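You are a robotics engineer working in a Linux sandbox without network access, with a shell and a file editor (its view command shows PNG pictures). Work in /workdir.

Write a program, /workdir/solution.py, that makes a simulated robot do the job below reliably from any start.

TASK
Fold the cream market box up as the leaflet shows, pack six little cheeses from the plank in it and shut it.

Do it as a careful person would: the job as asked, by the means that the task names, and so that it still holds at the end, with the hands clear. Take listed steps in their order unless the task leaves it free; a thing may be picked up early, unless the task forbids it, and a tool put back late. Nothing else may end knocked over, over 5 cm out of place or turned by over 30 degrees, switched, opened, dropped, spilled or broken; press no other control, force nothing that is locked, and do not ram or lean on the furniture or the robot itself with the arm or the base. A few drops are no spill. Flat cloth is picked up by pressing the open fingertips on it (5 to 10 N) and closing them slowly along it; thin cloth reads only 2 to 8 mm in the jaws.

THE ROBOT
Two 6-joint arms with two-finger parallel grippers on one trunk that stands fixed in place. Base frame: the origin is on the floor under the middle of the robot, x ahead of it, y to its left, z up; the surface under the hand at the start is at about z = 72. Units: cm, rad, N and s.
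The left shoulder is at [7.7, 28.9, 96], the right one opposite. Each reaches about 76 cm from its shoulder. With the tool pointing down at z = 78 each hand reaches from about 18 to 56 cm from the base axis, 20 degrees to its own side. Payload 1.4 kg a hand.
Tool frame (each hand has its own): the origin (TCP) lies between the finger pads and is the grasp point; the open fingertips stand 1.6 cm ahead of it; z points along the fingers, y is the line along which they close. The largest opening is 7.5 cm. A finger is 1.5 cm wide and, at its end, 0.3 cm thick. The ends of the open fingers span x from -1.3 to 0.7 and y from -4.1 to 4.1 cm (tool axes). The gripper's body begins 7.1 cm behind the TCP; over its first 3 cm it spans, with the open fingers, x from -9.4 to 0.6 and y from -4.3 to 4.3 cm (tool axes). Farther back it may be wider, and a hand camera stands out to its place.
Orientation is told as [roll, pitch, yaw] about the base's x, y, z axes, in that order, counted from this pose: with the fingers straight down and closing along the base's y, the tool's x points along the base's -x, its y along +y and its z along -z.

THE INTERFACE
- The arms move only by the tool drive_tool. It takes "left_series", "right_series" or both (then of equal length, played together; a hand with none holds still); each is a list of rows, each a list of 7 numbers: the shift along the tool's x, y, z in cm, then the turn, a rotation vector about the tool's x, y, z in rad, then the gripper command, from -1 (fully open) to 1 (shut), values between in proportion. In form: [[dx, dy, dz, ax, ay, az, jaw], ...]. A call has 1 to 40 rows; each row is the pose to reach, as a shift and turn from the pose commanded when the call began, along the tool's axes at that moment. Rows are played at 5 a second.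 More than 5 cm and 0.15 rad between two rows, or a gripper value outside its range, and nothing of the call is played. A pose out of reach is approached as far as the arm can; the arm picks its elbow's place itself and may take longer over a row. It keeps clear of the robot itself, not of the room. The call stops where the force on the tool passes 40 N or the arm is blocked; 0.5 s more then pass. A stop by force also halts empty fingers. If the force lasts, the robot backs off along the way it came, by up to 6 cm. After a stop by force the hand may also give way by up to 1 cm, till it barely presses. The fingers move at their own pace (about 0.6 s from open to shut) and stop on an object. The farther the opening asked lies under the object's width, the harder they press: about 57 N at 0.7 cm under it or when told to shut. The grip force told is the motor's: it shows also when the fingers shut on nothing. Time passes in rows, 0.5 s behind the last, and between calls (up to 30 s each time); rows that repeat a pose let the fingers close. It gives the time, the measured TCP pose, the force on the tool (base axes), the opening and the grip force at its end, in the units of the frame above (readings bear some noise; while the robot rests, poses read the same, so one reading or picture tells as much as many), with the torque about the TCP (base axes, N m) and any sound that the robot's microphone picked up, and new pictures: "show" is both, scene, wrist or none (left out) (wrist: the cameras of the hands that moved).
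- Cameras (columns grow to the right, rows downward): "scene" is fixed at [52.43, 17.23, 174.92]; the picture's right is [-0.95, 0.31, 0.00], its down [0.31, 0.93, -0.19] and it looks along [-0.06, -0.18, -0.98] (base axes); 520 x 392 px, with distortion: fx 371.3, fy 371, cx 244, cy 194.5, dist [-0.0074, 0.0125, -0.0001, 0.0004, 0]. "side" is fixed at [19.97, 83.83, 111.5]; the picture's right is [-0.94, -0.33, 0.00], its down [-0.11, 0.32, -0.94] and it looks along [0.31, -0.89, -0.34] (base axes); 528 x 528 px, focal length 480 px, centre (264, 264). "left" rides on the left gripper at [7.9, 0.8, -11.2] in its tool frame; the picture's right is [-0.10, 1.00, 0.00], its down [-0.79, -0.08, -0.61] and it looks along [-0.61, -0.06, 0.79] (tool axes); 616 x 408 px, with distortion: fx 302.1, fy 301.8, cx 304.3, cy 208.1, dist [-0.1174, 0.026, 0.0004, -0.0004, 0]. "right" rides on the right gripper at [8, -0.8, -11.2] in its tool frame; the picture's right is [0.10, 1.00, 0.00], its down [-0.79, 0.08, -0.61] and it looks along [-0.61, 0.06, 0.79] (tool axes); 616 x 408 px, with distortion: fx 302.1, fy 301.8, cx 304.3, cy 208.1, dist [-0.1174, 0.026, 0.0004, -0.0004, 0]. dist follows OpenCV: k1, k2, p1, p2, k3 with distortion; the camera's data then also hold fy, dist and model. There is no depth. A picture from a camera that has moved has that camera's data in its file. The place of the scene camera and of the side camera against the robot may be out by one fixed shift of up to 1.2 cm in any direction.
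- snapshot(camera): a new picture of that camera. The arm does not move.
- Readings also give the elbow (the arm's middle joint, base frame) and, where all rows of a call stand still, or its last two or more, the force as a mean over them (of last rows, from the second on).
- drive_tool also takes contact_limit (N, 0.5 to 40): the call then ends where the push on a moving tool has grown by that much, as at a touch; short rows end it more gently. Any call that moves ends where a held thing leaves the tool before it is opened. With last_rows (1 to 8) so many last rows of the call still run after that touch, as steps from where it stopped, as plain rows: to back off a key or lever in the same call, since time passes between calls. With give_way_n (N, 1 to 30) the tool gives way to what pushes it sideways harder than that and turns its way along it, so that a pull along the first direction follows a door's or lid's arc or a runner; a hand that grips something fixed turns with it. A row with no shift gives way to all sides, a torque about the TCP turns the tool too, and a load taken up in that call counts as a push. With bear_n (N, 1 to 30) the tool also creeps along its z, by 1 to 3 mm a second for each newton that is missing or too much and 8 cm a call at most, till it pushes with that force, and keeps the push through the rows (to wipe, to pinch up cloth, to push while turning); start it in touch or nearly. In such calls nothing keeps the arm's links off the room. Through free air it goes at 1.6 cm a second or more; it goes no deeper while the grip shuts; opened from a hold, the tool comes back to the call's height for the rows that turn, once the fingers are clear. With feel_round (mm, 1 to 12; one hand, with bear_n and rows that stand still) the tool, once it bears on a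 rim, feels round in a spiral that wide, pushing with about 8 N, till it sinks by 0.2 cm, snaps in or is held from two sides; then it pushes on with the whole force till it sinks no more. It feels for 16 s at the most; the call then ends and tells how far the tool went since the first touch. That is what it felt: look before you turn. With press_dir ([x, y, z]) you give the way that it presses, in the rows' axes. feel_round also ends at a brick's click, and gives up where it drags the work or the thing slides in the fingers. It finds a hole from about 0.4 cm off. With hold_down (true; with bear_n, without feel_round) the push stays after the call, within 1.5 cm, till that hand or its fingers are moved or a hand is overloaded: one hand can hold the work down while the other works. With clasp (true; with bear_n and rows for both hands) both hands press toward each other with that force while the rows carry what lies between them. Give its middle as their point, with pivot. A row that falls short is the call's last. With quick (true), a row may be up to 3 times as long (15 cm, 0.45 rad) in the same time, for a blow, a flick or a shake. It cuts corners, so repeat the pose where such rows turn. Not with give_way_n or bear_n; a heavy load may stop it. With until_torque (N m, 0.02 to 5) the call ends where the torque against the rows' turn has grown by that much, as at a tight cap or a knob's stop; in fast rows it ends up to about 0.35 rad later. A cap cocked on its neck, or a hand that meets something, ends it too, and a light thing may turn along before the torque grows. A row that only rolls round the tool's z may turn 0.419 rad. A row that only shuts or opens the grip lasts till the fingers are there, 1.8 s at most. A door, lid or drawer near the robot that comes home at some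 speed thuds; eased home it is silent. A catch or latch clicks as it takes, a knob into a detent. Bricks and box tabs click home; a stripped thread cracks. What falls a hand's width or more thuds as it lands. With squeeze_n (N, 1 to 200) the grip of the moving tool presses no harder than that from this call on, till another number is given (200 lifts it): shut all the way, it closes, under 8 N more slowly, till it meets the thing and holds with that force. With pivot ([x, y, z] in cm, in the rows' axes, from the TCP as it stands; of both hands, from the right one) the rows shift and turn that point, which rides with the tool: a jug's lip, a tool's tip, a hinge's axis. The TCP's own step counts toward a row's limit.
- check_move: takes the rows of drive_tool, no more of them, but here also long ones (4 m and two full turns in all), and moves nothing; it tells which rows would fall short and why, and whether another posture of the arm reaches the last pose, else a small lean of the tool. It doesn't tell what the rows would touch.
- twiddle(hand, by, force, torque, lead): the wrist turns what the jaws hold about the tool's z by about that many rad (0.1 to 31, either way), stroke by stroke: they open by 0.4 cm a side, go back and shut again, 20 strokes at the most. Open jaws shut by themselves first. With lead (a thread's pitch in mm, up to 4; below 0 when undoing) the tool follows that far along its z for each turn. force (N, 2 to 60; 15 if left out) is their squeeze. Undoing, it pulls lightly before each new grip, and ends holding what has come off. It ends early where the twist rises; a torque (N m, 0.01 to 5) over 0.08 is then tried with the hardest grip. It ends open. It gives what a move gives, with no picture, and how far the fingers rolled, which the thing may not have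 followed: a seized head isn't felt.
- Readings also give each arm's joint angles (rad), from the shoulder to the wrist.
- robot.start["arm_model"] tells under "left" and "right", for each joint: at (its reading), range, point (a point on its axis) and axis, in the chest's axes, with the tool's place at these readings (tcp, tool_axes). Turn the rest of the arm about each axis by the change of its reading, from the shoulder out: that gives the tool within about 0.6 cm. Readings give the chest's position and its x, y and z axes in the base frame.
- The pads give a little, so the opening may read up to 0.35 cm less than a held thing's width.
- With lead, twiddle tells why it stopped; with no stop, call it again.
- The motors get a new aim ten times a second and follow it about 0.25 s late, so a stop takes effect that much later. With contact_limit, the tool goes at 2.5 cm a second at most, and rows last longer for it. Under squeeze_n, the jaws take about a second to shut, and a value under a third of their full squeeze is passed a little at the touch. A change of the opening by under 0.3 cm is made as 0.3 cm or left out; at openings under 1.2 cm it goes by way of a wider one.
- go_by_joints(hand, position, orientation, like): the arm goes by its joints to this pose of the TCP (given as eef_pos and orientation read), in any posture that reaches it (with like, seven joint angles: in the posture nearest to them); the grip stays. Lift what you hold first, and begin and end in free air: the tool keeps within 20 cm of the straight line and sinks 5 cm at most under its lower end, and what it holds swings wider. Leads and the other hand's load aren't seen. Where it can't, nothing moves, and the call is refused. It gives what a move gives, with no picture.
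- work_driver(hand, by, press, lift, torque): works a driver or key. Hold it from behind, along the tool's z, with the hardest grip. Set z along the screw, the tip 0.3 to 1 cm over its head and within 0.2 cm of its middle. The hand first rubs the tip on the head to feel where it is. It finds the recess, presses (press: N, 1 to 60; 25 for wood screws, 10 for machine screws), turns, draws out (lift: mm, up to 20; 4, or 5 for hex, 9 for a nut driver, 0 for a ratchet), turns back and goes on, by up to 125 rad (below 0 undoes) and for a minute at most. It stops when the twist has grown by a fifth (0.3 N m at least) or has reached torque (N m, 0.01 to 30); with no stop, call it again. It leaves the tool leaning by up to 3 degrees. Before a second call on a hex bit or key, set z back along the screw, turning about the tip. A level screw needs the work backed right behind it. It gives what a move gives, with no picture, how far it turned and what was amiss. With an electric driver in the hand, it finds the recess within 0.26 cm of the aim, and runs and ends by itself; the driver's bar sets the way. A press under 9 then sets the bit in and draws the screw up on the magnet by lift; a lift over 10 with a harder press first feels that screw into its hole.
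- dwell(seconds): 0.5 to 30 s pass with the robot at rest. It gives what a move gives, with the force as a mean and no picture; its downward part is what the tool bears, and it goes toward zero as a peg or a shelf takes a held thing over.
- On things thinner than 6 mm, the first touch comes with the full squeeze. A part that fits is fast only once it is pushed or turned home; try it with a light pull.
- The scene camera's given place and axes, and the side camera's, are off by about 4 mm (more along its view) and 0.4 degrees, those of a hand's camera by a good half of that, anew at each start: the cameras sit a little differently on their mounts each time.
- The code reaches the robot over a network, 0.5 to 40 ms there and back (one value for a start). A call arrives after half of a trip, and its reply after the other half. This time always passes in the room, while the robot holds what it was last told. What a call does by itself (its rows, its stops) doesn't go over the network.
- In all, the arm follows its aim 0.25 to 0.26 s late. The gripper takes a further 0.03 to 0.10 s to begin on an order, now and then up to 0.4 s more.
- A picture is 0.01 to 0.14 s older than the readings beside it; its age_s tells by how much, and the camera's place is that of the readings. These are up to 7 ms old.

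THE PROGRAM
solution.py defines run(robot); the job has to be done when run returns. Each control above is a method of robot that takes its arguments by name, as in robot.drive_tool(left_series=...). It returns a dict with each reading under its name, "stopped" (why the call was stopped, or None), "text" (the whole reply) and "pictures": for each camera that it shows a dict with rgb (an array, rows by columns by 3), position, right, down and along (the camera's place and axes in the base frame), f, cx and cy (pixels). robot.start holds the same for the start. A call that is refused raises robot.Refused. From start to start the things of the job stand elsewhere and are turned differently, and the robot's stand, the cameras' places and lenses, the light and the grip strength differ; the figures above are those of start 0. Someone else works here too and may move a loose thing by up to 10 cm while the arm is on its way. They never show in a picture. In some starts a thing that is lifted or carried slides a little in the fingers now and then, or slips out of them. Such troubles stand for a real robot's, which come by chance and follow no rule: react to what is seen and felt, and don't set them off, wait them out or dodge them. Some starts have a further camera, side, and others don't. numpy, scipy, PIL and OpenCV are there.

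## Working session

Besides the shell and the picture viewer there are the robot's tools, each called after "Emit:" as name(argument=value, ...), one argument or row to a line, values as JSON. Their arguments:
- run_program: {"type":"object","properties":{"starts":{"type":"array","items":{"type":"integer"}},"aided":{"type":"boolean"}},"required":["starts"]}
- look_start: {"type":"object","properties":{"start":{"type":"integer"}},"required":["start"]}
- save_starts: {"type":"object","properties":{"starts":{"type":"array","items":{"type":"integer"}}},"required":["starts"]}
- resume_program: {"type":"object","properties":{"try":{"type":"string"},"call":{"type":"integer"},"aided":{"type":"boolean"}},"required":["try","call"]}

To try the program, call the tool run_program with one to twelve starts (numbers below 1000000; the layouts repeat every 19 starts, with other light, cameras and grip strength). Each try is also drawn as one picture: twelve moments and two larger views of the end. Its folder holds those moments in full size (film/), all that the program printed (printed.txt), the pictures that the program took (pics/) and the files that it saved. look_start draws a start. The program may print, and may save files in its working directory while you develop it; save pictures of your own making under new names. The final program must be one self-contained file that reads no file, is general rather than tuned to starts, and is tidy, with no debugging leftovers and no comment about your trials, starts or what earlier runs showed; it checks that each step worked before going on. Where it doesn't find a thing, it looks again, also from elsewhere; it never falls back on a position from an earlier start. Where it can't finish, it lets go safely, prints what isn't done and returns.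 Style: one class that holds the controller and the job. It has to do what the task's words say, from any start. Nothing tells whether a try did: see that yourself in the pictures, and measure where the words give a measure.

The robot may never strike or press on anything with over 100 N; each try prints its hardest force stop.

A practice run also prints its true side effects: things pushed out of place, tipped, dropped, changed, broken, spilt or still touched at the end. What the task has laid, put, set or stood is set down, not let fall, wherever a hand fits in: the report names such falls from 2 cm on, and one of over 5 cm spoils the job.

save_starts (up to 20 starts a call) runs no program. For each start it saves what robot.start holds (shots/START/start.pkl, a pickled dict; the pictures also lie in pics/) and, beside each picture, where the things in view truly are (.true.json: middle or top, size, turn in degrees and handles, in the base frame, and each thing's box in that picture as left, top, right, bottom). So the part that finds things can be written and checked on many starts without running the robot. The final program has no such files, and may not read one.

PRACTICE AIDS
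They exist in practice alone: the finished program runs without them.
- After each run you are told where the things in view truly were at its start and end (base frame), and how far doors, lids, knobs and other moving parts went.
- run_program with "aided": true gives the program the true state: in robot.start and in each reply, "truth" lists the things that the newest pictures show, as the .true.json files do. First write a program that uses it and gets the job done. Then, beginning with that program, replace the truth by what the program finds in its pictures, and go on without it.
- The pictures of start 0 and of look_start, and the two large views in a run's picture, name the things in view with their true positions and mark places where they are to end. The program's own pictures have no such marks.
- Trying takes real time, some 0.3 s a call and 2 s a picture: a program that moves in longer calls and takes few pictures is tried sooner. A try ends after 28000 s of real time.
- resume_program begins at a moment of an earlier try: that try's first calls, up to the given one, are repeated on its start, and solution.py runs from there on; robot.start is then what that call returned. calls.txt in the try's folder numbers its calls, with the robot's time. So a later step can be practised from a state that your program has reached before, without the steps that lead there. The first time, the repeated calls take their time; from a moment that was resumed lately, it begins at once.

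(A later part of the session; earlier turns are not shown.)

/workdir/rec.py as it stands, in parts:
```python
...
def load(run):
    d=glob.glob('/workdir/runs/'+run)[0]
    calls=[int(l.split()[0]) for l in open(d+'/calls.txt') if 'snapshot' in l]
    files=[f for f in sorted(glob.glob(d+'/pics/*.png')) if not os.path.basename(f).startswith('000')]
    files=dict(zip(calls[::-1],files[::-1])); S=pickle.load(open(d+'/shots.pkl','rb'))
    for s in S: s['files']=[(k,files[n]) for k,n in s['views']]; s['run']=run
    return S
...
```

```bash
cd /workdir && cut -c1-170 runs/073_start2/log.txt
```

```text
180 body+4 l(0.2 9.5 3.4) d(0.7 -0.2 0.3) F(1 0 0) w0.22 B(-1.1 -0.6)-1/11 BW=8 
  at 12 52.1 [0.04, -0.16, -0.06]
181 body+4 l(-2.6 9.8 4.1) d(0.1 0.1 0.1) F(-1 0 0) w0.41 B(-2.7 -0.4)+1 BW=2 
  at 24 0.1 [0.0, 0.0, -0.04]
182 body+4 l(-4.0 9.5 5.2) d(0.8 -0.1 0.5) F(-1 0 1) w0.22 B(-5.2 -0.5)-1/11 BW=8 
  at 36 51.7 [0.03, -0.12, 0.05]
183 body+4 l(-4.8 9.4 5.9) d(2.0 -0.3 0.7) F(1 1 3) w0.22 B(-6.4 -0.6)-1/20 BW=16 
  at 48 51.8 [-0.01, -0.32, 0.01]
184 body+4 l(-6.8 9.4 6.3) d(2.2 -0.3 0.8) F(-2 -1 4) w0.19 B(-9.0 -0.5)-1/32 BW=31 
  at 62 52.2 [-0.03, -0.33, 0.07]
185 body+4 l(-10.0 9.4 6.6) d(1.1 -0.3 1.1) F(0 0 4) w0.19 B(-12.9 -0.4)-1/48 LBE=86 BW=48 
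  at 76 51.7 [-0.07, -0.29, 0.03]
 B(-12.9 -0.4)-1/48 
END real 42 robot 378 10:55:13
```

```bash
cd /workdir && for s in 9 1 18 5 4 17 16; do echo "--- $s: $(grep -c take_cheese+ runs/072_start$s/log.txt) takes; $(grep -c 'look approach' runs/072_start$s/log.txt) approach looks; $(grep -c '^  packed' runs/072_start$s/log.txt) scans"; grep -E "cheese none" runs/072_start$s/log.txt; grep -E "^  cheese" runs/072_start$s/log.txt | awk '{gsub(/[()]/," "); if (sqrt($6*$6+$7*$7)>1.3) print}'; done; awk '/== pack/{f=1} f{print}' runs/072_start5/log.txt | head -28 | cut -c1-170
```

```text
--- 9: 30 takes; 23 approach looks; 9 scans
--- 1: 33 takes; 22 approach looks; 9 scans
  cheese none
--- 18: 30 takes; 23 approach looks; 9 scans
--- 5: 33 takes; 22 approach looks; 9 scans
  cheese none
--- 4: 33 takes; 22 approach looks; 9 scans
  cheese none
--- 17: 30 takes; 22 approach looks; 8 scans
--- 16: 30 takes; 22 approach looks; 8 scans
== pack the cheeses t=534
239 park+1 l(4.7 32.3 21.7) d(0.1 -0.2 -0.3) F(3 0 0) B(0.4 0.3)+1  
240 pack+7 r(-4.4 -40.8 17.7) d(0.1 0.2 -0.3) F(2 -1 0) B(0.4 0.3)+1  
241   look pack+8 0.98/246 moved(0 0.1 0) B(0.4 0.2)+0  
  packed loose 6 true
242 take_cheese+6 r(-3.0 -18.3 9.1) d(0 0 0.1) F(-1 -1 0) B(0.4 0.2)+0  
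  cheese (33.1 -9.5 73.0) shift (-0.2 -0.3 0) true(0.7 0.6 0)
244 take_cheese+6 r(-3.2 -18.6 6.6) d(0.1 0 0.1) F(0 0 1) B(0.4 0.2)+0  
  cheese (33.1 -9.7 73.0) shift (0 -0.2 0) true(0.7 0.8 0)
246 take_cheese+12 r(-3.0 -18.9 1.3) d(0.3 -0.1 0) F(0 1 0) B(0.4 0.2)+0  
247 take_cheese+13 r(-3.0 -18.7 1.3) d(0.3 0.1 0) F(0 -1 2) w4.96 B(0.4 0.2)+0  
248 take_cheese+15 r(-3.5 -18.9 7.0) d(-0.2 -0.1 -0.5) F(0 0 -2) w4.96 B(0.4 0.2)+0  
249 put_cheese+8 r(3.7 -16.0 7.4) d(-0.1 0 -0.1) F(-2 0 -1) w4.96 B(0.4 0.2)+0  
250 approach+3 r(3.8 -0.2 7.5) d(0.1 -0.2 0) F(-2 -2 0) w4.96 B(0.4 0.2)+0  
252   look approach+4 0.94/321 moved(0 0 0) B(0.4 0.3)+0  
253 put_cheese+12 r(3.3 -0.1 1.2) d(0 -0.1 0.3) F(1 1 -1) w4.96 B(0.4 0.3)+0  
254 put_cheese+13 r(3.6 -0.1 8.4) d(-0.2 -0.1 -0.6) F(3 2 -1) B(0.4 0.3)+0  
255 pack+7 r(-4.5 -40.7 17.8) d(0 0.3 -0.2) F(-2 0 -2) B(0.4 0.3)+0  
256   look pack+8 0.99/286 moved(0 0 -0.1) B(0.4 0.3)+1  
  packed (3.3 -0.1) loose 5 true (3.2 0)
257 take_cheese+6 r(5.0 -19.5 9.0) d(-0.3 -0.1 0) F(-1 0 0) B(0.4 0.3)+1  
  cheese (41.3 -10.0 73.0) shift (-0.4 -0.5 0) true(0.7 0.7 0)
259 take_cheese+6 r(4.8 -19.8 6.6) d(0 0.1 0.1) F(0 0 0) B(0.4 0.3)+1  
  cheese (41.4 -10.2 73.0) shift (0 -0.2 0) true(0.6 0.9 0)
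261 take_cheese+12 r(5.0 -20.1 1.4) d(0.1 0 0.1) F(0 0 0) B(0.4 0.3)+1  
262 take_cheese+13 r(4.9 -20.1 1.4) d(0 0 0.1) F(-1 0 0) w5.02 B(0.4 0.3)+1  
263 take_cheese+15 r(4.7 -20.3 7.0) d(-0.2 -0.2 -0.5) F(-1 0 -1) w5.02 B(0.4 0.3)+1  
264 put_cheese+8 r(3.8 -16.2 7.4) d(0 -0.2 -0.1) F(-1 -1 -1) w5.02 B(0.4 0.3)+1  
```

```bash
cd /workdir && cat > tmp/slips.py <<'E'
import pickle,glob,sys
for d in sorted(glob.glob('runs/%s*'%sys.argv[1])):
    try: S=pickle.load(open(d+'/state.pkl','rb'))
    except: continue
    out=[]
    for n,s in sorted(S.items()):
        for h in('left','right'):
            r=s['reply']
            if s['widths'][h]==0 and r[h+'_grip_width']>.12 and r[h+'_finger_force']<2.5: out.append((n,s['title'][-14:],h[0],r[h+'_grip_width'],r[h+'_finger_force']))
    if out: print(d,out[:8])
E
python3 tmp/slips.py 06[4-7]; python3 tmp/slips.py 072; grep -E "^  packed" runs/072_*/log.txt | awk -F: '{a[$1]=$0} END{for(k in a)print a[k]}' | cut -c6-230
```

```text
runs/065_start1 [(74, ' left back ear', 'l', 0.41, 1.8), (125, 'right back ear', 'r', 0.46, 0.1)]
runs/065_start10 [(74, ' left back ear', 'l', 0.77, 0.6)]
runs/065_start11 [(111, 'ight front ear', 'r', 0.66, 0.2), (125, 'right back ear', 'r', 0.48, 0.3)]
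runs/065_start13 [(74, ' left back ear', 'l', 0.75, 0.3)]
runs/065_start16 [(88, 'left front ear', 'l', 0.51, 1.4), (125, 'right back ear', 'r', 0.48, 0.3)]
runs/065_start17 [(88, 'left front ear', 'l', 0.55, 1.7), (111, 'ight front ear', 'r', 0.51, 0.9)]
runs/065_start2 [(88, 'left front ear', 'l', 1.18, 0.0)]
runs/065_start3 [(74, ' left back ear', 'l', 0.35, 1.5)]
runs/065_start6 [(88, 'left front ear', 'l', 1.06, 0.8)]
runs/065_start9 [(111, 'ight front ear', 'r', 1.0, 0.5)]
runs/067_start0 [(88, 'left front ear', 'l', 0.53, 1.2), (125, 'right back ear', 'r', 0.46, 0.4)]
runs/067_start16 [(88, 'left front ear', 'l', 1.53, 0.6), (147, 'right back ear', 'r', 0.48, 0.3)]
runs/072_start1 [(88, 'left front ear', 'l', 0.75, 1.6), (111, 'ight front ear', 'r', 0.49, 1.2)]
runs/072_start11 [(74, ' left back ear', 'l', 0.66, 0.2), (111, 'ight front ear', 'r', 0.46, 1.1)]
runs/072_start13 [(88, 'left front ear', 'l', 0.75, 1.2), (111, 'ight front ear', 'r', 0.45, 1.3), (125, 'right back ear', 'r', 0.54, 0.1)]
runs/072_start17 [(111, 'ight front ear', 'r', 0.51, 1.2)]
runs/072_start2 [(88, 'left front ear', 'l', 1.18, 0.4)]
runs/072_start3 [(74, ' left back ear', 'l', 0.8, 0.1), (125, 'right back ear', 'r', 0.75, 0.5)]
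runs/072_start4 [(125, 'right back ear', 'r', 0.47, 0.3)]
runs/072_start5 [(74, ' left back ear', 'l', 0.78, 0.1), (88, 'left front ear', 'l', 0.74, 2.2)]
runs/072_start9 [(125, 'right back ear', 'r', 0.47, 0.6)]
072_start1/log.txt:  packed loose 0 true (3.4 -0.2) (3.4 5.7) (3.2 -5.3) (-2.9 0.3) (-2.8 6.3) (-2.7 -5.8)
072_start8/log.txt:  packed loose 0 true (3.5 -0.1) (3.7 5.4) (3.0 -5.5) (-2.8 0.4) (-2.4 6.2) (-3.1 -5.5)
072_start13/log.txt:  packed loose 0 true (3.4 -0.2) (3.6 5.8) (3.1 -5.4) (-2.8 0.2) (-2.6 6.2) (-2.9 -5.5)
072_start11/log.txt:  packed loose 0 true (3.6 0) (3.6 5.7) (3.2 -5.3) (-2.8 0.5) (-2.5 6.3) (-2.9 -5.7)
072_start5/log.txt:  packed loose 0 true (3.2 -0.1) (3.3 5.9) (3.1 -5.1) (-3.0 0.3) (-2.8 6.3) (-2.9 -5.5)
072_start4/log.txt:  packed loose 0 true (3.2 -0.2) (3.3 5.7) (3.2 -5.7) (-2.8 0.3) (-2.6 6.3) (-2.9 -5.7)
072_start18/log.txt:  packed loose 0 true (3.3 -0.3) (3.7 5.8) (3.1 -5.4) (-2.9 0.3) (-2.6 6.2) (-3.1 -5.4)
072_start3/log.txt:  packed loose 0 true (3.4 -0.1) (3.7 5.7) (3.0 -5.5) (-3.0 0.6) (-2.3 6.7) (-3.1 -5.5)
072_start17/log.txt:  packed loose 0 true (3.5 -0.4) (3.5 5.5) (3.2 -5.5) (-2.8 0.3) (-2.5 6.2) (-3.0 -5.7)
072_start16/log.txt:  packed loose 0 true (3.5 -0.3) (3.7 5.5) (3.4 -5.5) (-3.0 0.2) (-2.5 6.3) (-2.9 -5.5)
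072_start9/log.txt:  packed loose 0 true (3.5 -0.3) (3.8 5.5) (3.2 -5.6) (-2.7 0.3) (-2.2 6.7) (-3.0 -5.1)
```

```bash
cd /workdir && for s in 9 18; do echo "--- $s"; grep -E "look .*moved\(([ -]*[2-9]\.|[^ ]* -?[2-9]\.|[^ ]* [^ ]* -?([5-9]|[1-9][0-9])\.)" runs/072_start$s/log.txt | cut -c1-170;  awk '/== pack/{f=1} f{print}' runs/072_start$s/log.txt | grep -n -E "^  packed|carry" | cut -c1-120; done; grep -B3 -A6 "cheese none" runs/072_start4/log.txt | cut -c1-150;  echo; grep -hE "slow" runs/072_*/log.txt | grep -v "look calibrate" | awk '{print $3}' | sort | uniq -c; grep -h END runs/072_*/log.txt
```

```text
--- 9
364   look raise_lid+25 0.86/559 moved(0.7 -2.1 -7.0) B(0.4 -1.7)-3 WT=83+4 F?0.3 LBE?0.4 
5:  packed loose 6 true
20:  packed (3.2 0.2) loose 5 true (3.2 -0.2)
35:  packed (3.2 6.0) (3.2 0.2) loose 4 true (3.2 -0.3) (3.4 5.5)
50:  packed (3.0 5.9) (2.7 -5.4) (3.0 0) loose 3 true (3.1 -0.2) (3.2 5.6) (2.5 -5.6)
57:294 carry+5 r(-5.5 -4.9 3.5) d(1.4 0.1 0.7) F(2 -1 3) w0.88 B(2.6 -1.4)-4/3  
62:  packed (2.9 5.9) (2.6 -5.2) (3.0 0) loose 3 true (3.2 -0.2) (3.4 5.6) (2.4 -5.6)
77:  packed (3.0 6.0) (2.6 -5.2) (3.2 0.2) (-2.8 0.2) loose 2 true (3.3 -0.2) (3.3 5.6) (2.3 -5.6) (-2.9 0.3)
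92:  packed (3.3 6.0) (-2.8 6.6) (2.6 -5.4) (-2.8 0.2) (3.2 0) loose 1 true (3.3 -0.1) (3.6 5.7) (2.4 -5.6) (-2.8 0.3) (
107:  packed (3.2 6.0) (-2.8 6.6) (-2.7 -5.1) (3.3 -5.1) (-2.8 0.3) (3.2 0.2) loose 0 true (3.3 -0.1) (3.7 5.7) (3.1 -5.
114:350 carry+5 r(-7.2 -4.7 3.5) d(-0.3 0.3 0.3) F(-3 0 0) w0.88 B(-0.4 -1.3)-3  
134:  packed loose 0 true (3.5 -0.3) (3.8 5.5) (3.2 -5.6) (-2.7 0.3) (-2.2 6.7) (-3.0 -5.1)
--- 18
364   look raise_lid+25 0.95/530 moved(1.0 -2.7 -7.2) B(0.3 -1.2)-2  F?0.3 
5:  packed loose 6 true
12:249 carry+5 r(-5.6 -4.8 3.4) d(1.3 0.2 0.6) F(2 -1 4) w0.88 B(2.6 -0.8)-2/4  
17:  packed loose 6 true
32:  packed (3.3 -0.1) loose 5 true (3.4 -0.2)
47:  packed (3.5 5.9) (3.3 -0.1) loose 4 true (3.5 -0.3) (3.5 5.7)
62:  packed (3.3 5.7) (2.6 -5.5) (3.3 -0.3) loose 3 true (3.3 -0.4) (3.4 5.7) (2.5 -5.6)
77:  packed (3.3 5.7) (2.6 -5.4) (3.3 -0.3) (-2.8 0) loose 2 true (3.3 -0.4) (3.4 5.6) (2.4 -5.6) (-2.9 0.1)
92:  packed (3.5 5.9) (-2.8 6.0) (2.6 -5.4) (3.3 -0.3) (-2.8 0) loose 1 true (3.3 -0.3) (3.6 5.7) (2.4 -5.5) (-2.9 0.2) 
107:  packed (3.5 5.9) (3.3 -5.2) (-2.8 0) (-3.0 6.0) (-2.7 -5.7) (3.3 -0.3) loose 0 true (3.4 -0.3) (3.6 5.7) (3.2 -5.4
114:350 carry+5 r(-7.2 -4.9 3.3) d(-0.3 0.1 0.1) F(-3 1 1) w0.88 B(-0.2 -1.0)-2  
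134:  packed loose 0 true (3.3 -0.3) (3.7 5.8) (3.1 -5.4) (-2.9 0.3) (-2.6 6.2) (-3.1 -5.4)
257 take_cheese+6 r(7.8 -18.7 9.1) d(-0.2 -0.1 0.1) F(-1 -1 0) B(0.3 -0.4)-1  
  cheese (43.9 -8.8 73.0) shift (-0.6 -0.2 0) true(-2.7 0 0)
259 take_cheese+6 r(7.7 -18.8 6.7) d(0.2 -0.2 0.2) F(0 0 0) B(0.3 -0.4)-1  
  cheese none
261 take_cheese+9 r(7.5 -19.2 10.4) d(0 -0.1 -0.2) F(1 0 -1) B(0.3 -0.4)-1  
262 pack+7 r(-4.8 -40.6 17.7) d(-0.1 0.1 -0.3) F(0 0 0) B(0.3 -0.4)-1  
263   look pack+8 0.86/327 moved(0 0 0) B(0.3 -0.4)-1 LLW=92-4 WT?0.1 
  packed (3.6 0) loose 5 true (3.5 -0.2)
264 take_cheese+6 r(2.8 -17.4 9.0) d(-0.2 0 0) F(-2 -2 -1) B(0.3 -0.4)-1  
  cheese (38.9 -8.0 73.0) shift (-0.4 0 0) true(0.2 -0.5 0)

      2 approach+4
      1 raise_back+7
      1 survey+3
END real 1599 robot 752 10:41:31
END real 1583 robot 743 10:40:30
END real 1540 robot 738 10:40:33
END real 1614 robot 751 10:41:00
END real 1625 robot 744 10:40:08
END real 1621 robot 753 10:40:07
END real 1103 robot 471 10:32:26
END real 1587 robot 732 10:40:25
END real 1588 robot 741 10:41:20
END real 1621 robot 748 10:40:05
END real 1596 robot 734 10:39:42
END real 1592 robot 749 10:41:28
```

```bash
cd /workdir && ls && wc -l p_*.py dev.py && cat p_head.py
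```

```text
cam.py
clear.py
crop.py
dev.py
dry.py
ed.py
kin.py
lg
lib.py
mk.sh
old
p_head.py
p_job.py
p_motion.py
p_vision.py
pics
rec.py
replay.py
runs
shots
solution.py
start0
tile.py
tmp
vis.py
  337 p_head.py
  577 p_job.py
  207 p_motion.py
  275 p_vision.py
  113 dev.py
 1509 total
"""Folds the market box from its flat blank, packs six cheeses and shuts it.

Lengths are in cm and angles in degrees, joint angles in rad. The box frame has
its origin on the table under the middle of the floor, u toward the lid, v to
the left and z up. Panels are described where they lie in the flat blank.
"""
from collections import namedtuple
from contextlib import suppress
from copy import deepcopy
from functools import partial
from itertools import product
from types import SimpleNamespace

import cv2
import numpy as np
from scipy.spatial.transform import Rotation

HANDS = ("left", "right")
SIGN = {"left": 1, "right": -1}
OTHER = {"left": "right", "right": "left"}
TABLE = 72.0
CARD = 0.3
OPEN = 7.5
TIP = (0.0, 0.0, 1.6)
DOWN = np.diag([-1.0, 1.0, -1.0])
JOINTS = [0, 1, 3, 4, 5, 6]
STIFFNESS = np.array([80.0, 80.0, 80.0, 12.0, 12.0, 10.0])
FLEX = np.radians([0.0, 0.0, 0.0, 1.1, 1.0, 1.0])

# A place for a hand: its point `tip` (tool axes) at `point`, pushing with `force`.
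Way = namedtuple("Way", "point turn width tip force", defaults=(None, TIP, (0, 0, 0)))
Panel = namedtuple("Panel", "parent pivot axis outline")
# Fingers flat on both faces of a panel, as in the flat blank: their tips at `spot`, so deep above the card,
# pointing toward `heading`, with the camera to the left (`side` 1) or right (-1) of that.
Grip = namedtuple("Grip", "panel spot heading side depth", defaults=(0.0,))


def mirrored(outline):
    return [(u, -v) for u, v in outline]


def whole(half):
    return half + mirrored(half)[::-1]


SIDE = [(-6.8, 9.65), (6.8, 9.65), (6.8, 14.52), (-6.8, 14.52)]
FRONT_EAR = [(-6.8, 9.95), (-12.75, 9.95), (-12.75, 13.25), (-10.8, 14.3), (-6.8, 14.3)]
BACK_EAR = [(6.8, 9.95), (12.6, 9.95), (12.6, 13.25), (10.7, 14.3), (6.8, 14.3)]
WING = [(12.7, 9.2), (24.65, 9.2), (23.25, 13.25), (17.2, 13.25), (14.9, 11.98), (13.37, 10.58)]
INNER = [(-17.45, 3.7), (-17.75, 3.8), (-17.75, 6.8), (-17.45, 6.9), (-17.45, 9.1), (-12.75, 9.35)]
PANELS = {
    "floor": Panel(None, None, None, whole([(-7.15, 9.65), (7.15, 9.65)])),
    "left side": Panel("floor", (0, 9.65), (1, 0, 0), SIDE),
    "right side": Panel("floor", (0, -9.65), (-1, 0, 0), mirrored(SIDE)),
    "left front ear": Panel("left side", (-6.8, 0), (0, 1, 0), FRONT_EAR),
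    "right front ear": Panel("right side", (-6.8, 0), (0, 1, 0), mirrored(FRONT_EAR)),
    "left back ear": Panel("left side", (6.8, 0), (0, -1, 0), BACK_EAR),
    "right back ear": Panel("right side", (6.8, 0), (0, -1, 0), mirrored(BACK_EAR)),
    "front wall": Panel("floor", (-7.15, 0), (0, 1, 0), whole([(-12.05, 9.65), (-7.15, 9.65)])),
    "wall top": Panel("front wall", (-12.05, 0), (0, 1, 0), whole([(-12.75, 9.35), (-12.05, 9.35)])),
    "inner wall": Panel("wall top", (-12.75, 0), (0, 1, 0), whole(INNER)),
    "back wall": Panel("floor", (7.15, 0), (0, -1, 0), whole([(7.15, 9.65), (12.1, 9.65)])),
    "lid": Panel("back wall", (12.1, 0), (0, -1, 0), whole([(12.1, 9.2), (25.35, 9.2)])),
    "left lid wing": Panel("lid", (0, 9.2), (1, 0, 0), WING),
    "right lid wing": Panel("lid", (0, -9.2), (-1, 0, 0), mirrored(WING)),
    "lid flap": Panel("lid", (25.35, 0), (0, -1, 0), whole([(25.35, 8.65), (29.5, 7.45)])),
}

FOLDS = list(PANELS)[1:]

# The front wall with its tabs locked; the shapes that it takes if let go before that, and those of an open lid.
LOCKED = {"front wall": 89.5, "wall top": 86, "inner wall": 93.5,
          "left side": 89, "right side": 89, "left front ear": 89.5, "right front ear": 89.5}
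LOOSE_WALLS = [dict(zip(LOCKED, angles)) for angles in ((51, 53, 63, 84, 84, 83, 83), (89, 72, 104, 89, 89, 89, 89))]
LOOSE_LIDS = [{"back wall": 50, "lid": 50}, {"back wall": 45, "lid": 10}]

# The unknowns: the box's place and turn, its folds, the arms' joint offsets and the cameras' mounts.
CAMERAS = (*HANDS, "scene")
OFFSETS = {"left": slice(17, 23), "right": slice(23, 29)}
MOUNTS = {"left": slice(29, 35), "right": slice(35, 41), "scene": slice(41, 47)}
FIRST_DOUBT = np.r_[20, 20, 1, [0.01] * 14, [0.008, 0.02, 0.03, 0.04, 0.04, 0.04] * 2,
                    [0.2, 0.2, 0.3, 0.005, 0.005, 0.005] * 2, 0.7, 0.7, 0.9, 0.007, 0.007, 0.007]
DRIFT = np.r_[0.3, 0.3, 0.017, [0.026] * 14, [0.0005] * 12, np.zeros(18)]
BELIEF = ("origin", "yaw", "angles", "offsets", "mounts", "spread", "support")
UNKNOWNS = len(FIRST_DOUBT)
SAMPLE_WORTH = 0.25
JITTER = {True: np.repeat([0.08, 0.003], 3), False: np.repeat([0.03, 0.0003], 3)}

# Rough shapes of the hand in tool axes, to tell what it hides.
CUBE = np.array(list(product((-1.0, 1.0), repeat=3)))
BALL = np.array([point / np.linalg.norm(point) for point in np.array(list(product((-1, 0, 1), repeat=3))) if point.any()])
FINGER = [(x, y, z) for z, low, thick in ((1.7, -1.3, 0.4), (-5.0, -6.8, 2.9), (-7.0, -8.0, 2.9))
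          for x in (low, 0.8) for y in (-0.1, thick)]
PALM = ((-4.3, 0, -8.4), (5.2, 5.0, 1.6))
STALK = (((8.5, 0, -11.7), (1.6, 2.0, 1.6)), ((0, 0, -14), (1, 1, 1)))

# The cheeses: the rim of the top face over the foot, the tops on which they may stand, and their places in the box.
RING = np.array([(np.cos(angle), np.sin(angle), 0) for angle in np.radians(np.arange(0, 360, 7.5))])
CHEESE_RIM = 2.35 * RING + (0, 0, 2.15)
PLANK = TABLE + 1.0
SLOTS = [np.array([u, v, CARD]) for u in (3.3, -2.5) for v in (0, 5.7, -5.7)]
PACKING = (34.5, 9, 5)
CHEESE_TIP, CARRY = (-0.3, 0, 1.6), 7.5

# Poses from which the hands' cameras see the flat blank: fingertips, then azimuth, tilt and roll.
VIEWS = {"left": [((32, 18, 95), 0, 0, 0), ((32, 0, 90), -20, 25, 50), ((54, 10, 91), -90, 35, 70),
                  ((52, 15, 85), 60, 25, -100), ((37, 29, 92), 0, 40, -100)],
         "right": [((36, -5, 93), 0, 3, 55), ((33, -5, 88), 10, 25, 90), ((46, 7, 85), -10, 30, 80),
                   ((44, 21, 86), 70, 35, -40), ((32, 5, 91), 90, 42, -20)]}

LOOKOUTS = {"left": ((34, 37, 91), 0, 10, -60), "right": ((32, -14, 91), 0, 10, 65)}


def spin(vector):
    """Matrix of a rotation vector in rad."""
    angle = np.sqrt(np.dot(vector, vector))
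    if angle < 1e-12:
        return np.eye(3)
    x, y, z = np.asarray(vector) / angle
    cross = np.array([[0, -z, y], [z, 0, -x], [-y, x, 0]])
    return np.eye(3) + np.sin(angle) * cross + (1 - np.cos(angle)) * cross @ cross


def unspin(matrix):
    return Rotation.from_matrix(matrix).as_rotvec()


def rx(angle):
    return spin([np.radians(angle), 0, 0])


def ry(angle):
    return spin([0, np.radians(angle), 0])


def rz(angle):
    return spin([0, 0, np.radians(angle)])


def lean(azimuth, tilt, roll=0.0):
    """Tool turn: rolled about the vertical, then tilted to point toward the azimuth."""
    return rz(azimuth) @ ry(-tilt) @ rz(roll - azimuth) @ DOWN


def sweep(start, end, step=10.0):
    """Values after start up to end, at most a step apart."""
    count = max(1, int(np.ceil(abs(end - start) / step)))
    return np.linspace(start, end, count + 1)[1:]


def grid(reach, step, heights=(0.0,)):
    """Shifts over a square, at each of the heights."""
    steps = np.arange(-reach, reach + step / 2, step)
    return np.stack(np.meshgrid(steps, steps, heights), -1).reshape(-1, 3)


def side_grip(hand, tilt, u=0.0):
    sign, height = SIGN[hand], 1.4 if tilt < 0 else 1.9
    return Grip(hand + " side", (u, sign * (9.65 + height)), sign * (tilt - 90), -sign)


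def front_grip(height):
    return Grip("front wall", (-7.0 - height, -5.0), 32, -1, 0.35)


def shifted(way, shift):
    return way._replace(point=np.add(way.point, shift))


def raised(way, height, width=None):
    return shifted(way, (0, 0, height))._replace(width=way.width if width is None else width)


def tipped(way, pivot, turn):
    """A way that rides with the box as this is turned about a point."""
    return way._replace(point=pivot + turn @ np.subtract(way.point, pivot), turn=turn @ way.turn)


def panel_frames(angles):
    """Turn and shift that take each panel from the flat blank to the box frame."""
    frames = {}
    for name, panel in PANELS.items():
        if panel.parent is None:
            frames[name] = (np.eye(3), np.array([0, 0, CARD / 2]))
            continue
        turn, shift = frames[panel.parent]
        fold = spin(np.radians(angles[name]) * np.array(panel.axis, float))
        pivot = np.array([*panel.pivot, 0.0])
        frames[name] = (turn @ fold, shift + turn @ (pivot - fold @ pivot))
    return frames


def on_lid(slope, wall, reach, v):
    """A point on the outside of the lid, so far from its hinge."""
    hinge = np.array([7.15, v, CARD / 2]) + ry(-wall) @ (4.95, 0, 0)
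    return hinge + ry(-slope) @ (reach, 0, -CARD / 2)


def lid_push(slope, wall, reach, tilt=45, down=0.0, drag=0.0, v=0.0):
    """The left hand's fingertips on the outside of the lid."""
    return Way(on_lid(slope, wall, reach, v), rx(-tilt) @ DOWN, 0, (0.4, 0, 1.6), (-drag, 0, -down))


def backstop(u, z, pitch=30, v=0.0, force=0.0):
    """The right hand's fingertips before the box."""
    return Way((u, v, z), rx(35) @ ry(-pitch) @ rz(90) @ DOWN, 0, (0, -0.3, 1.6), (force, 0, 0))


def panel_map():
    """The flat blank as a picture of panel numbers, 20 cells to the cm."""
    cells = np.full((640, 1000), -1, np.int16)
    for index, panel in reversed(list(enumerate(PANELS.values()))):
        cv2.fillPoly(cells, [np.round((np.array(panel.outline) + (19, 16)) * 20).astype(np.int32)], index)
    return cells


def at_pixels(image, pixels):
    cells = np.clip(np.round(pixels), 0, np.array(image.shape[1::-1]) - 1).astype(int)
    return image[cells[..., 1], cells[..., 0]]


def panel_at(spots, cells=panel_map()):
    return at_pixels(cells, (spots + (19, 16)) * 20)


def rim_points():
    """Points along the panels' rims: place, outward direction, whether the rim is cut, and the panel."""
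    rows = []
    for index, panel in enumerate(PANELS.values()):
        corners = np.array(panel.outline, float)
        for start, end in zip(corners, np.roll(corners, -1, 0)):
            length = np.linalg.norm(end - start)
            outward = (end - start)[::-1] * (1, -1) / length
            outward *= -1 if panel_at((start + end) / 2 + 0.15 * outward) == index else 1
            count = int(length / 0.5) if length > 0.65 else 0
            for spot in start + np.outer((np.arange(count) + 0.5) / max(count, 1), end - start):
                if panel_at(spot + 0.12 * outward) >= 0 or panel_at(spot + 0.45 * outward) < 0:
                    rows.append((*spot, 0, *outward, 0, panel_at(spot + 0.12 * outward) < 0, index))
    rows = np.array(rows)
    return SimpleNamespace(point=rows[:, :3], outward=rows[:, 3:6], free=rows[:, 6] > 0, panel=rows[:, 7].astype(int))


def carries(name, other):
    """Whether a panel's fold moves the other panel."""
    return other is not None and (name == other or carries(name, PANELS[other].parent))


RIMS = rim_points()
CARRIES = np.array([[carries(name, other) for other in PANELS] for name in PANELS])


def camera_pose(picture):
    left, _, right = np.linalg.svd(np.array([picture["right"], picture["down"], picture["along"]]).T)
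    return np.array(picture["position"], float), left @ right


def project(view, points):
    """Pixels of points, and whether they lie before the camera."""
    local = (points - view.place) @ view.turn
    flat = local[..., :2] / np.maximum(local[..., 2:], 0.5)
    square = np.minimum((flat ** 2).sum(-1, keepdims=True), 2.5)
    first, second, *skew = view.bend[:4]
    skew = np.array(skew[::-1])
    bent = flat * (1 + first * square + second * square ** 2 + 2 * (flat @ skew)[..., None]) + skew * square
    return bent * view.focal + view.centre, local[..., 2] > 1.0


def find_edges(view, pixels, normals, bright, reach, count=5):
    """The sharpest steps in the picture along lines through pixels: their distances and strengths."""
    steps = np.arange(-np.ceil(reach.max(initial=0)) - 4, np.ceil(reach.max(initial=0)) + 4.1, 0.5)
    if not len(pixels):
        return {"places": np.zeros((0, count)), "strengths": np.zeros((0, count))}
    lines = (pixels[:, None] + normals[:, None] * steps[:, None]).astype(np.float32)
    sideways = (normals[:, None, ::-1] * (1, -1)).astype(np.float32)
    colours = sum(cv2.remap(view.image, lines + shift * sideways, None, cv2.INTER_LINEAR, borderMode=cv2.BORDER_REPLICATE)
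                  for shift in (-1.5, 0, 1.5)) / 3
    fall = (colours[:, :-4] - colours[:, 4:]) / (cv2.blur(colours, (17, 1))[:, 2:-2] + 20)
    paler = fall[..., 2] - fall[..., 0]
    sharp = np.where(bright[:, None], np.maximum(fall[..., 2], 0), np.hypot(fall[..., 1], 1.5 * paler))
    before, peak, after = sharp[:, :-2], sharp[:, 1:-1], sharp[:, 2:]
    places = steps[3:-3] + 0.25 * (before - after) / np.minimum(before + after - 2 * peak, -1e-6)
    valid = (peak > before) & (peak >= after) & (np.abs(steps[3:-3]) <= reach[:, None])
    strengths = np.where(valid & (at_pixels(view.hidden, lines[:, 3:-3]) == 0), np.tanh(np.maximum(peak - 0.04, 0) / 0.12), 0)
    best = np.argsort(-strengths * (1 - 0.5 * np.abs(steps[3:-3]) / reach[:, None]), axis=1)[:, :count]
    return {"places": np.take_along_axis(places, best, 1), "strengths": np.take_along_axis(strengths, best, 1)}


def settle(marks, firmness, moved, change, blur):
    """Draws the model onto the edges found, ever more narrowly.

    Gives the score, the change of the unknowns, their spread and which points lie on an edge.
    """
    for share in blur * np.array([1, 0.7, 0.5, 0.35, 0.25, 0.17, 0.1, 0.06, 0.03, 0, 0, 0]):
        width = 0.9 ** 2 + (share * marks.doubt) ** 2
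        gaps = marks.places - (marks.motion @ change)[:, None]
        belief = marks.strengths * np.exp(-0.5 * gaps ** 2 / width[:, None])
        weights = SAMPLE_WORTH * belief / ((belief.sum(1) + 0.25) * width)[:, None]
        stiffness = firmness + marks.motion.T * weights.sum(1) @ marks.motion
        change = np.linalg.solve(stiffness, marks.motion.T @ (weights * marks.places).sum(1) - firmness @ moved)
    score = SAMPLE_WORTH * np.log1p(belief.sum(1) / 0.25).sum() - 0.5 * (moved + change) @ firmness @ (moved + change)
    return score, change, np.linalg.inv(stiffness), belief.max(1, initial=0) > 0.12


def slope_field(view, blur, red):
    """Toward where the picture gets brighter and, by the share `red`, less red; nothing behind the arms."""
    pale = cv2.GaussianBlur(np.log(view.image[..., 2] + 20) - red * np.log(view.image[..., 0] + 20), (0, 0), blur)
    field = np.stack(np.gradient(pale)[::-1], -1) * blur
    return field / (np.linalg.norm(field, axis=2, keepdims=True) + 0.06) * (view.hidden == 0)[..., None]


def match(view, field, points, outward, shifts):
    """How well a pale thing with this outline fits the picture at each shift."""
    inward = project(view, points - 0.05 * outward)[0] - project(view, points)[0]
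    inward /= np.linalg.norm(inward, axis=1)[:, None]
    return (at_pixels(field, project(view, points + shifts[:, None])[0]) * inward).sum(2).mean(1)


def dark_apex(image, pixel):
    """The top of the dark wedge that a finger makes near a pixel."""
    left, top = np.round(pixel).astype(int) - 25
    patch = cv2.resize(image[top:top + 56, left:left + 51, 0], None, fx=4, fy=4, interpolation=cv2.INTER_CUBIC)
    limit = np.percentile(patch[-40:], 15) + 30
    for _ in range(2):
        labels = cv2.connectedComponents((patch < limit).astype(np.uint8))[1]
        rows, columns = np.nonzero(labels == 1 + np.bincount(labels[-30:].ravel(), minlength=2)[1:].argmax())
        if len(rows) < 500 or not 20 <= rows.min() < 170:
            return np.array([1e3, 1e3])
        row, column = rows.min(), columns[rows < rows.min() + 8].mean()
        strip = patch[:, max(int(column) - 3, 0):int(column) + 4]
        limit = (np.median(strip[row + 16:row + 28]) + np.median(strip[row - 20:row - 10])) / 2
    return np.array([left + (column + 0.5) / 4 - 0.5, top + row / 4 - 0.5])


class Failed(Exception):
    """A step could not be done."""
```

```bash
cd /workdir && cat p_motion.py
```

```text
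class BoxPacker:
    def __init__(self, robot):
        self.robot = robot
        self.reply = robot.start
        self.arms = {hand: self.arm_model(robot.start, hand) for hand in HANDS}
        self.offsets = {hand: np.zeros(6) for hand in HANDS}
        self.mounts = {camera: np.zeros(6) for camera in CAMERAS}
        self.spread = np.diag(FIRST_DOUBT ** 2)
        self.random = np.random.default_rng(0)
        self.support = np.zeros((2, len(PANELS)))
        self.eyes = {hand: self.eye(hand) for hand in HANDS}
        self.origin = np.array([43.0, 15.0, TABLE])
        self.yaw = 0.0
        self.angles = dict.fromkeys(FOLDS, 0.0)
        self.widths = {hand: OPEN for hand in HANDS}
        self.grips = dict.fromkeys(HANDS)
        self.clicks = 0
        self.locked, self.shapes = (), ()
        self.adrift = set()
        self.commands, self.goals = {}, {}
        for hand in HANDS:
            self.resync(hand)

    # ------------------------------------------------------------ kinematics

    @staticmethod
    def arm_model(start, hand):
        model = start["arm_model"][hand]
        chest = np.array(start["chest position"], float)
        axes = np.array(model["axis"], float)[JOINTS]
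        left, _, right = np.linalg.svd(np.array(model["tool_axes"]).T)
        return {"at": np.array(model["at"])[JOINTS], "range": np.array(model["range"])[JOINTS],
                "points": np.array(model["point"])[JOINTS] + chest,
                "axes": axes / np.linalg.norm(axes, axis=1)[:, None],
                "tcp": np.array(model["tcp"]) + chest, "turn": left @ right}

    def forward(self, hand, joints):
        """Place and turn of the TCP, and a point and the axis of each joint."""
        arm = self.arms[hand]
        turn, shift, points, axes = np.eye(3), np.zeros(3), [], []
        for point, axis, angle in zip(arm["points"], arm["axes"], joints - arm["at"]):
            points.append(turn @ point + shift)
            axes.append(turn @ axis)
            step = spin(axis * angle)
            shift = shift + turn @ (point - step @ point)
            turn = turn @ step
        return turn @ arm["tcp"] + shift, turn @ arm["turn"], np.array(points), np.array(axes)

    def inverse(self, hand, place, turn, joints):
        """Joint angles for a pose, near the given ones, and how far they fall short."""
        limits = self.arms[hand]["range"] + self.offsets[hand][:, None]
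        for _ in range(40):
            at, now, points, axes = self.forward(hand, joints)
            error = np.r_[place - at, 20 * unspin(turn @ now.T)]
            if np.linalg.norm(error) < 0.05:
                break
            jacobian = np.vstack([np.cross(axes, at - points).T, 20 * axes.T])
            step = np.linalg.solve(jacobian.T @ jacobian + np.eye(6), jacobian.T @ error)
            step *= min(1.0, 0.4 / np.abs(step).max())
            joints = np.clip(joints + step, limits[:, 0], limits[:, 1])
        return joints, np.linalg.norm(error)

    def joint_errors(self, hand, joints):
        """True joint angles less those read: fixed offsets and the sag of the wrist."""
        place, turn, points, axes = self.forward(hand, joints)
        torque = np.cross(place - 12 * turn[:, 2] - points, [0, 0, -0.0785])
        torque[3] += np.cross(points[4] - points[3], [0, 0, -0.039])
        return self.offsets[hand] + FLEX * (torque * axes).sum(1)

    def displaced(self, hand, place, turn, joints, change):
        """A pose as it is after the joints have moved by a small change."""
        before, after = self.forward(hand, joints), self.forward(hand, joints + change)
        return place + after[0] - before[0], after[1] @ before[1].T @ turn

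    def joints(self, hand):
        return np.array(self.reply[hand + "_joint angles"])[JOINTS]

    def reading(self, hand):
        turn = Rotation.from_euler("xyz", self.reply[hand + "_orientation"]).as_matrix() @ DOWN
        return np.array(self.reply[hand + "_eef_pos"], float), turn

    def pose(self, hand):
        """Where the TCP truly is, as far as known."""
        joints = self.joints(hand)
        return self.displaced(hand, *self.reading(hand), joints, self.joint_errors(hand, joints))

    def to_world(self, point):
        return self.origin + rz(self.yaw) @ np.asarray(point, float)

    def to_box(self, point):
        return rz(self.yaw).T @ (np.asarray(point, float) - self.origin)

    def where(self, hand, tip=TIP):
        """A point of the tool in the box frame."""
        place, turn = self.pose(hand)
        return self.to_box(place + turn @ np.array(tip, float))

    # ---------------------------------------------------------------- motion

    def resync(self, hand):
        self.commands[hand] = self.reading(hand)
        self.goals[hand] = (*self.pose(hand), np.zeros(3))

    def fixed(self, point, turn, width=None):
        """A way given in the base frame."""
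        return Way(self.to_box(point), rz(self.yaw).T @ turn, width)

    def plan(self, hand, ways, step, swing):
        """Rows through the ways: the true pose meant, its command and the opening."""
        place, turn, force = self.goals[hand]
        width, joints, rows = self.widths[hand], self.joints(hand), []
        for way in ways:
            tip = np.array(way.tip, float)
            first, last = place + turn @ tip, self.to_world(way.point)
            twist = unspin(turn.T @ rz(self.yaw) @ way.turn)
            push = rz(self.yaw) @ np.array(way.force, float)
            width = width if way.width is None else way.width
            count = int(np.ceil(max(1, np.linalg.norm(last - first) / step, np.linalg.norm(twist) / swing,
                                    np.linalg.norm(push - force) / 2.5)))
            for part in np.arange(1, count + 1) / count:
                now, point = turn @ spin(twist * part), first + (last - first) * part
                goal = (point - now @ tip, now, force + (push - force) * part)
                joints, _ = self.inverse(hand, goal[0], now, joints)
                _, _, points, axes = self.forward(hand, joints)
                change = np.cross(axes, point - points) @ goal[2] / 100 * (1 / STIFFNESS + FLEX)
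                change -= self.joint_errors(hand, joints)
                rows.append((goal, self.displaced(hand, goal[0], now, joints, change), width))
            place, turn, force = goal
        return rows

    def series(self, hand, rows):
        place, turn = self.commands[hand]
        return [[*map(float, turn.T @ (p - place)), *map(float, unspin(turn.T @ t)),
                 float(np.clip(1 - 2 * width / OPEN, -1, 1))] for _, (p, t), width in rows]

    def move(self, left=None, right=None, step=3.0, swing=0.11, **options):
        """Takes the hands through their ways together."""
        plans = {hand: self.plan(hand, ways, step, swing) for hand, ways in zip(HANDS, (left, right)) if ways}
        length = max(map(len, plans.values()))
        for first in range(0, length, 40):
            self.anchor()
            parts = {hand: (rows + rows[-1:] * (length - len(rows)))[first:first + 40]
                     for hand, rows in plans.items()}
            self.call("drive_tool", **{hand + "_series": self.series(hand, rows)
                                       for hand, rows in parts.items()}, **options)
            for hand, rows in parts.items():
                self.goals[hand], self.commands[hand], self.widths[hand] = rows[-1]
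            if self.reply["stopped"] or "out of reach" in self.reply["text"]:
                self.check_arrival(parts)

    def check_arrival(self, hands):
        """After a move that ended early, makes sure that the hands got nearly there."""
        goals = {hand: self.goals[hand] for hand in hands}
        for hand in hands:
            self.resync(hand)
            self.adrift.add(hand)
        for hand, (place, turn, _) in goals.items():
            at, now = self.pose(hand)
            if np.linalg.norm(at - place) > 2.0 or np.linalg.norm(unspin(now.T @ turn)) > 0.15:
                raise Failed(self.reply["stopped"] or f"the {hand} hand can't get there")

    def anchor(self):
        """Rows count from the pose last commanded, which is unknown after a stop. This sets it anew."""
        for hand in sorted(self.adrift):
            place, turn = self.commands[hand]
            with suppress(Failed):
                self.call("go_by_joints", hand=hand, position=place.tolist(), like=list(self.reply[hand + "_joint angles"]),
                          orientation=Rotation.from_matrix(turn @ DOWN).as_euler("xyz").tolist())
                if not self.reply["stopped"]:
                    self.adrift.remove(hand)

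    def act(self, hand, ways, **options):
        self.move(**{hand: ways}, **options)

    def posture(self, hand, way):
        """Joint angles for a way, and how far they fall short of it."""
        turn = rz(self.yaw) @ way.turn
        place = self.to_world(way.point) - turn @ np.array(way.tip, float)
        return self.inverse(hand, place, turn, np.array([0.5, 0.7, 1.3, 1.1, 1.57, 0.0]))

    def swing_to(self, hand, way):
        """Ways that lead to a far one by even joint motion."""
        start, end = self.joints(hand) + self.offsets[hand], self.posture(hand, way)[0]
        poses = [self.forward(hand, start + part * (end - start))
                 for part in sweep(0, 1, 0.08 / max(0.08, np.abs(end - start).max()))[:-1]]
        return [self.fixed(place + turn @ np.array(TIP), turn, way.width) for place, turn, _, _ in poses] + [way]

    def travel(self, **ways):
        self.move(**{hand: self.swing_to(hand, way) for hand, way in ways.items()}, step=4.5, swing=0.14)

    def here(self, hand):
        """The way at which a hand is now."""
        return Way(self.where(hand), rz(-self.yaw) @ self.pose(hand)[1])

    def call(self, control, **arguments):
        try:
            self.reply = getattr(self.robot, control)(**arguments)
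        except self.robot.Refused as refusal:
            raise Failed(f"refused: {refusal}") from None
        self.clicks += self.reply["text"].partition("heard:")[2].partition("\n")[0].count("click")

    def wait(self, seconds):
        self.call("dwell", seconds=seconds)

    def park(self, *hands):
        self.travel(**{hand: self.fixed((36, SIGN[hand] * 42, 94), DOWN, OPEN) for hand in hands})
```

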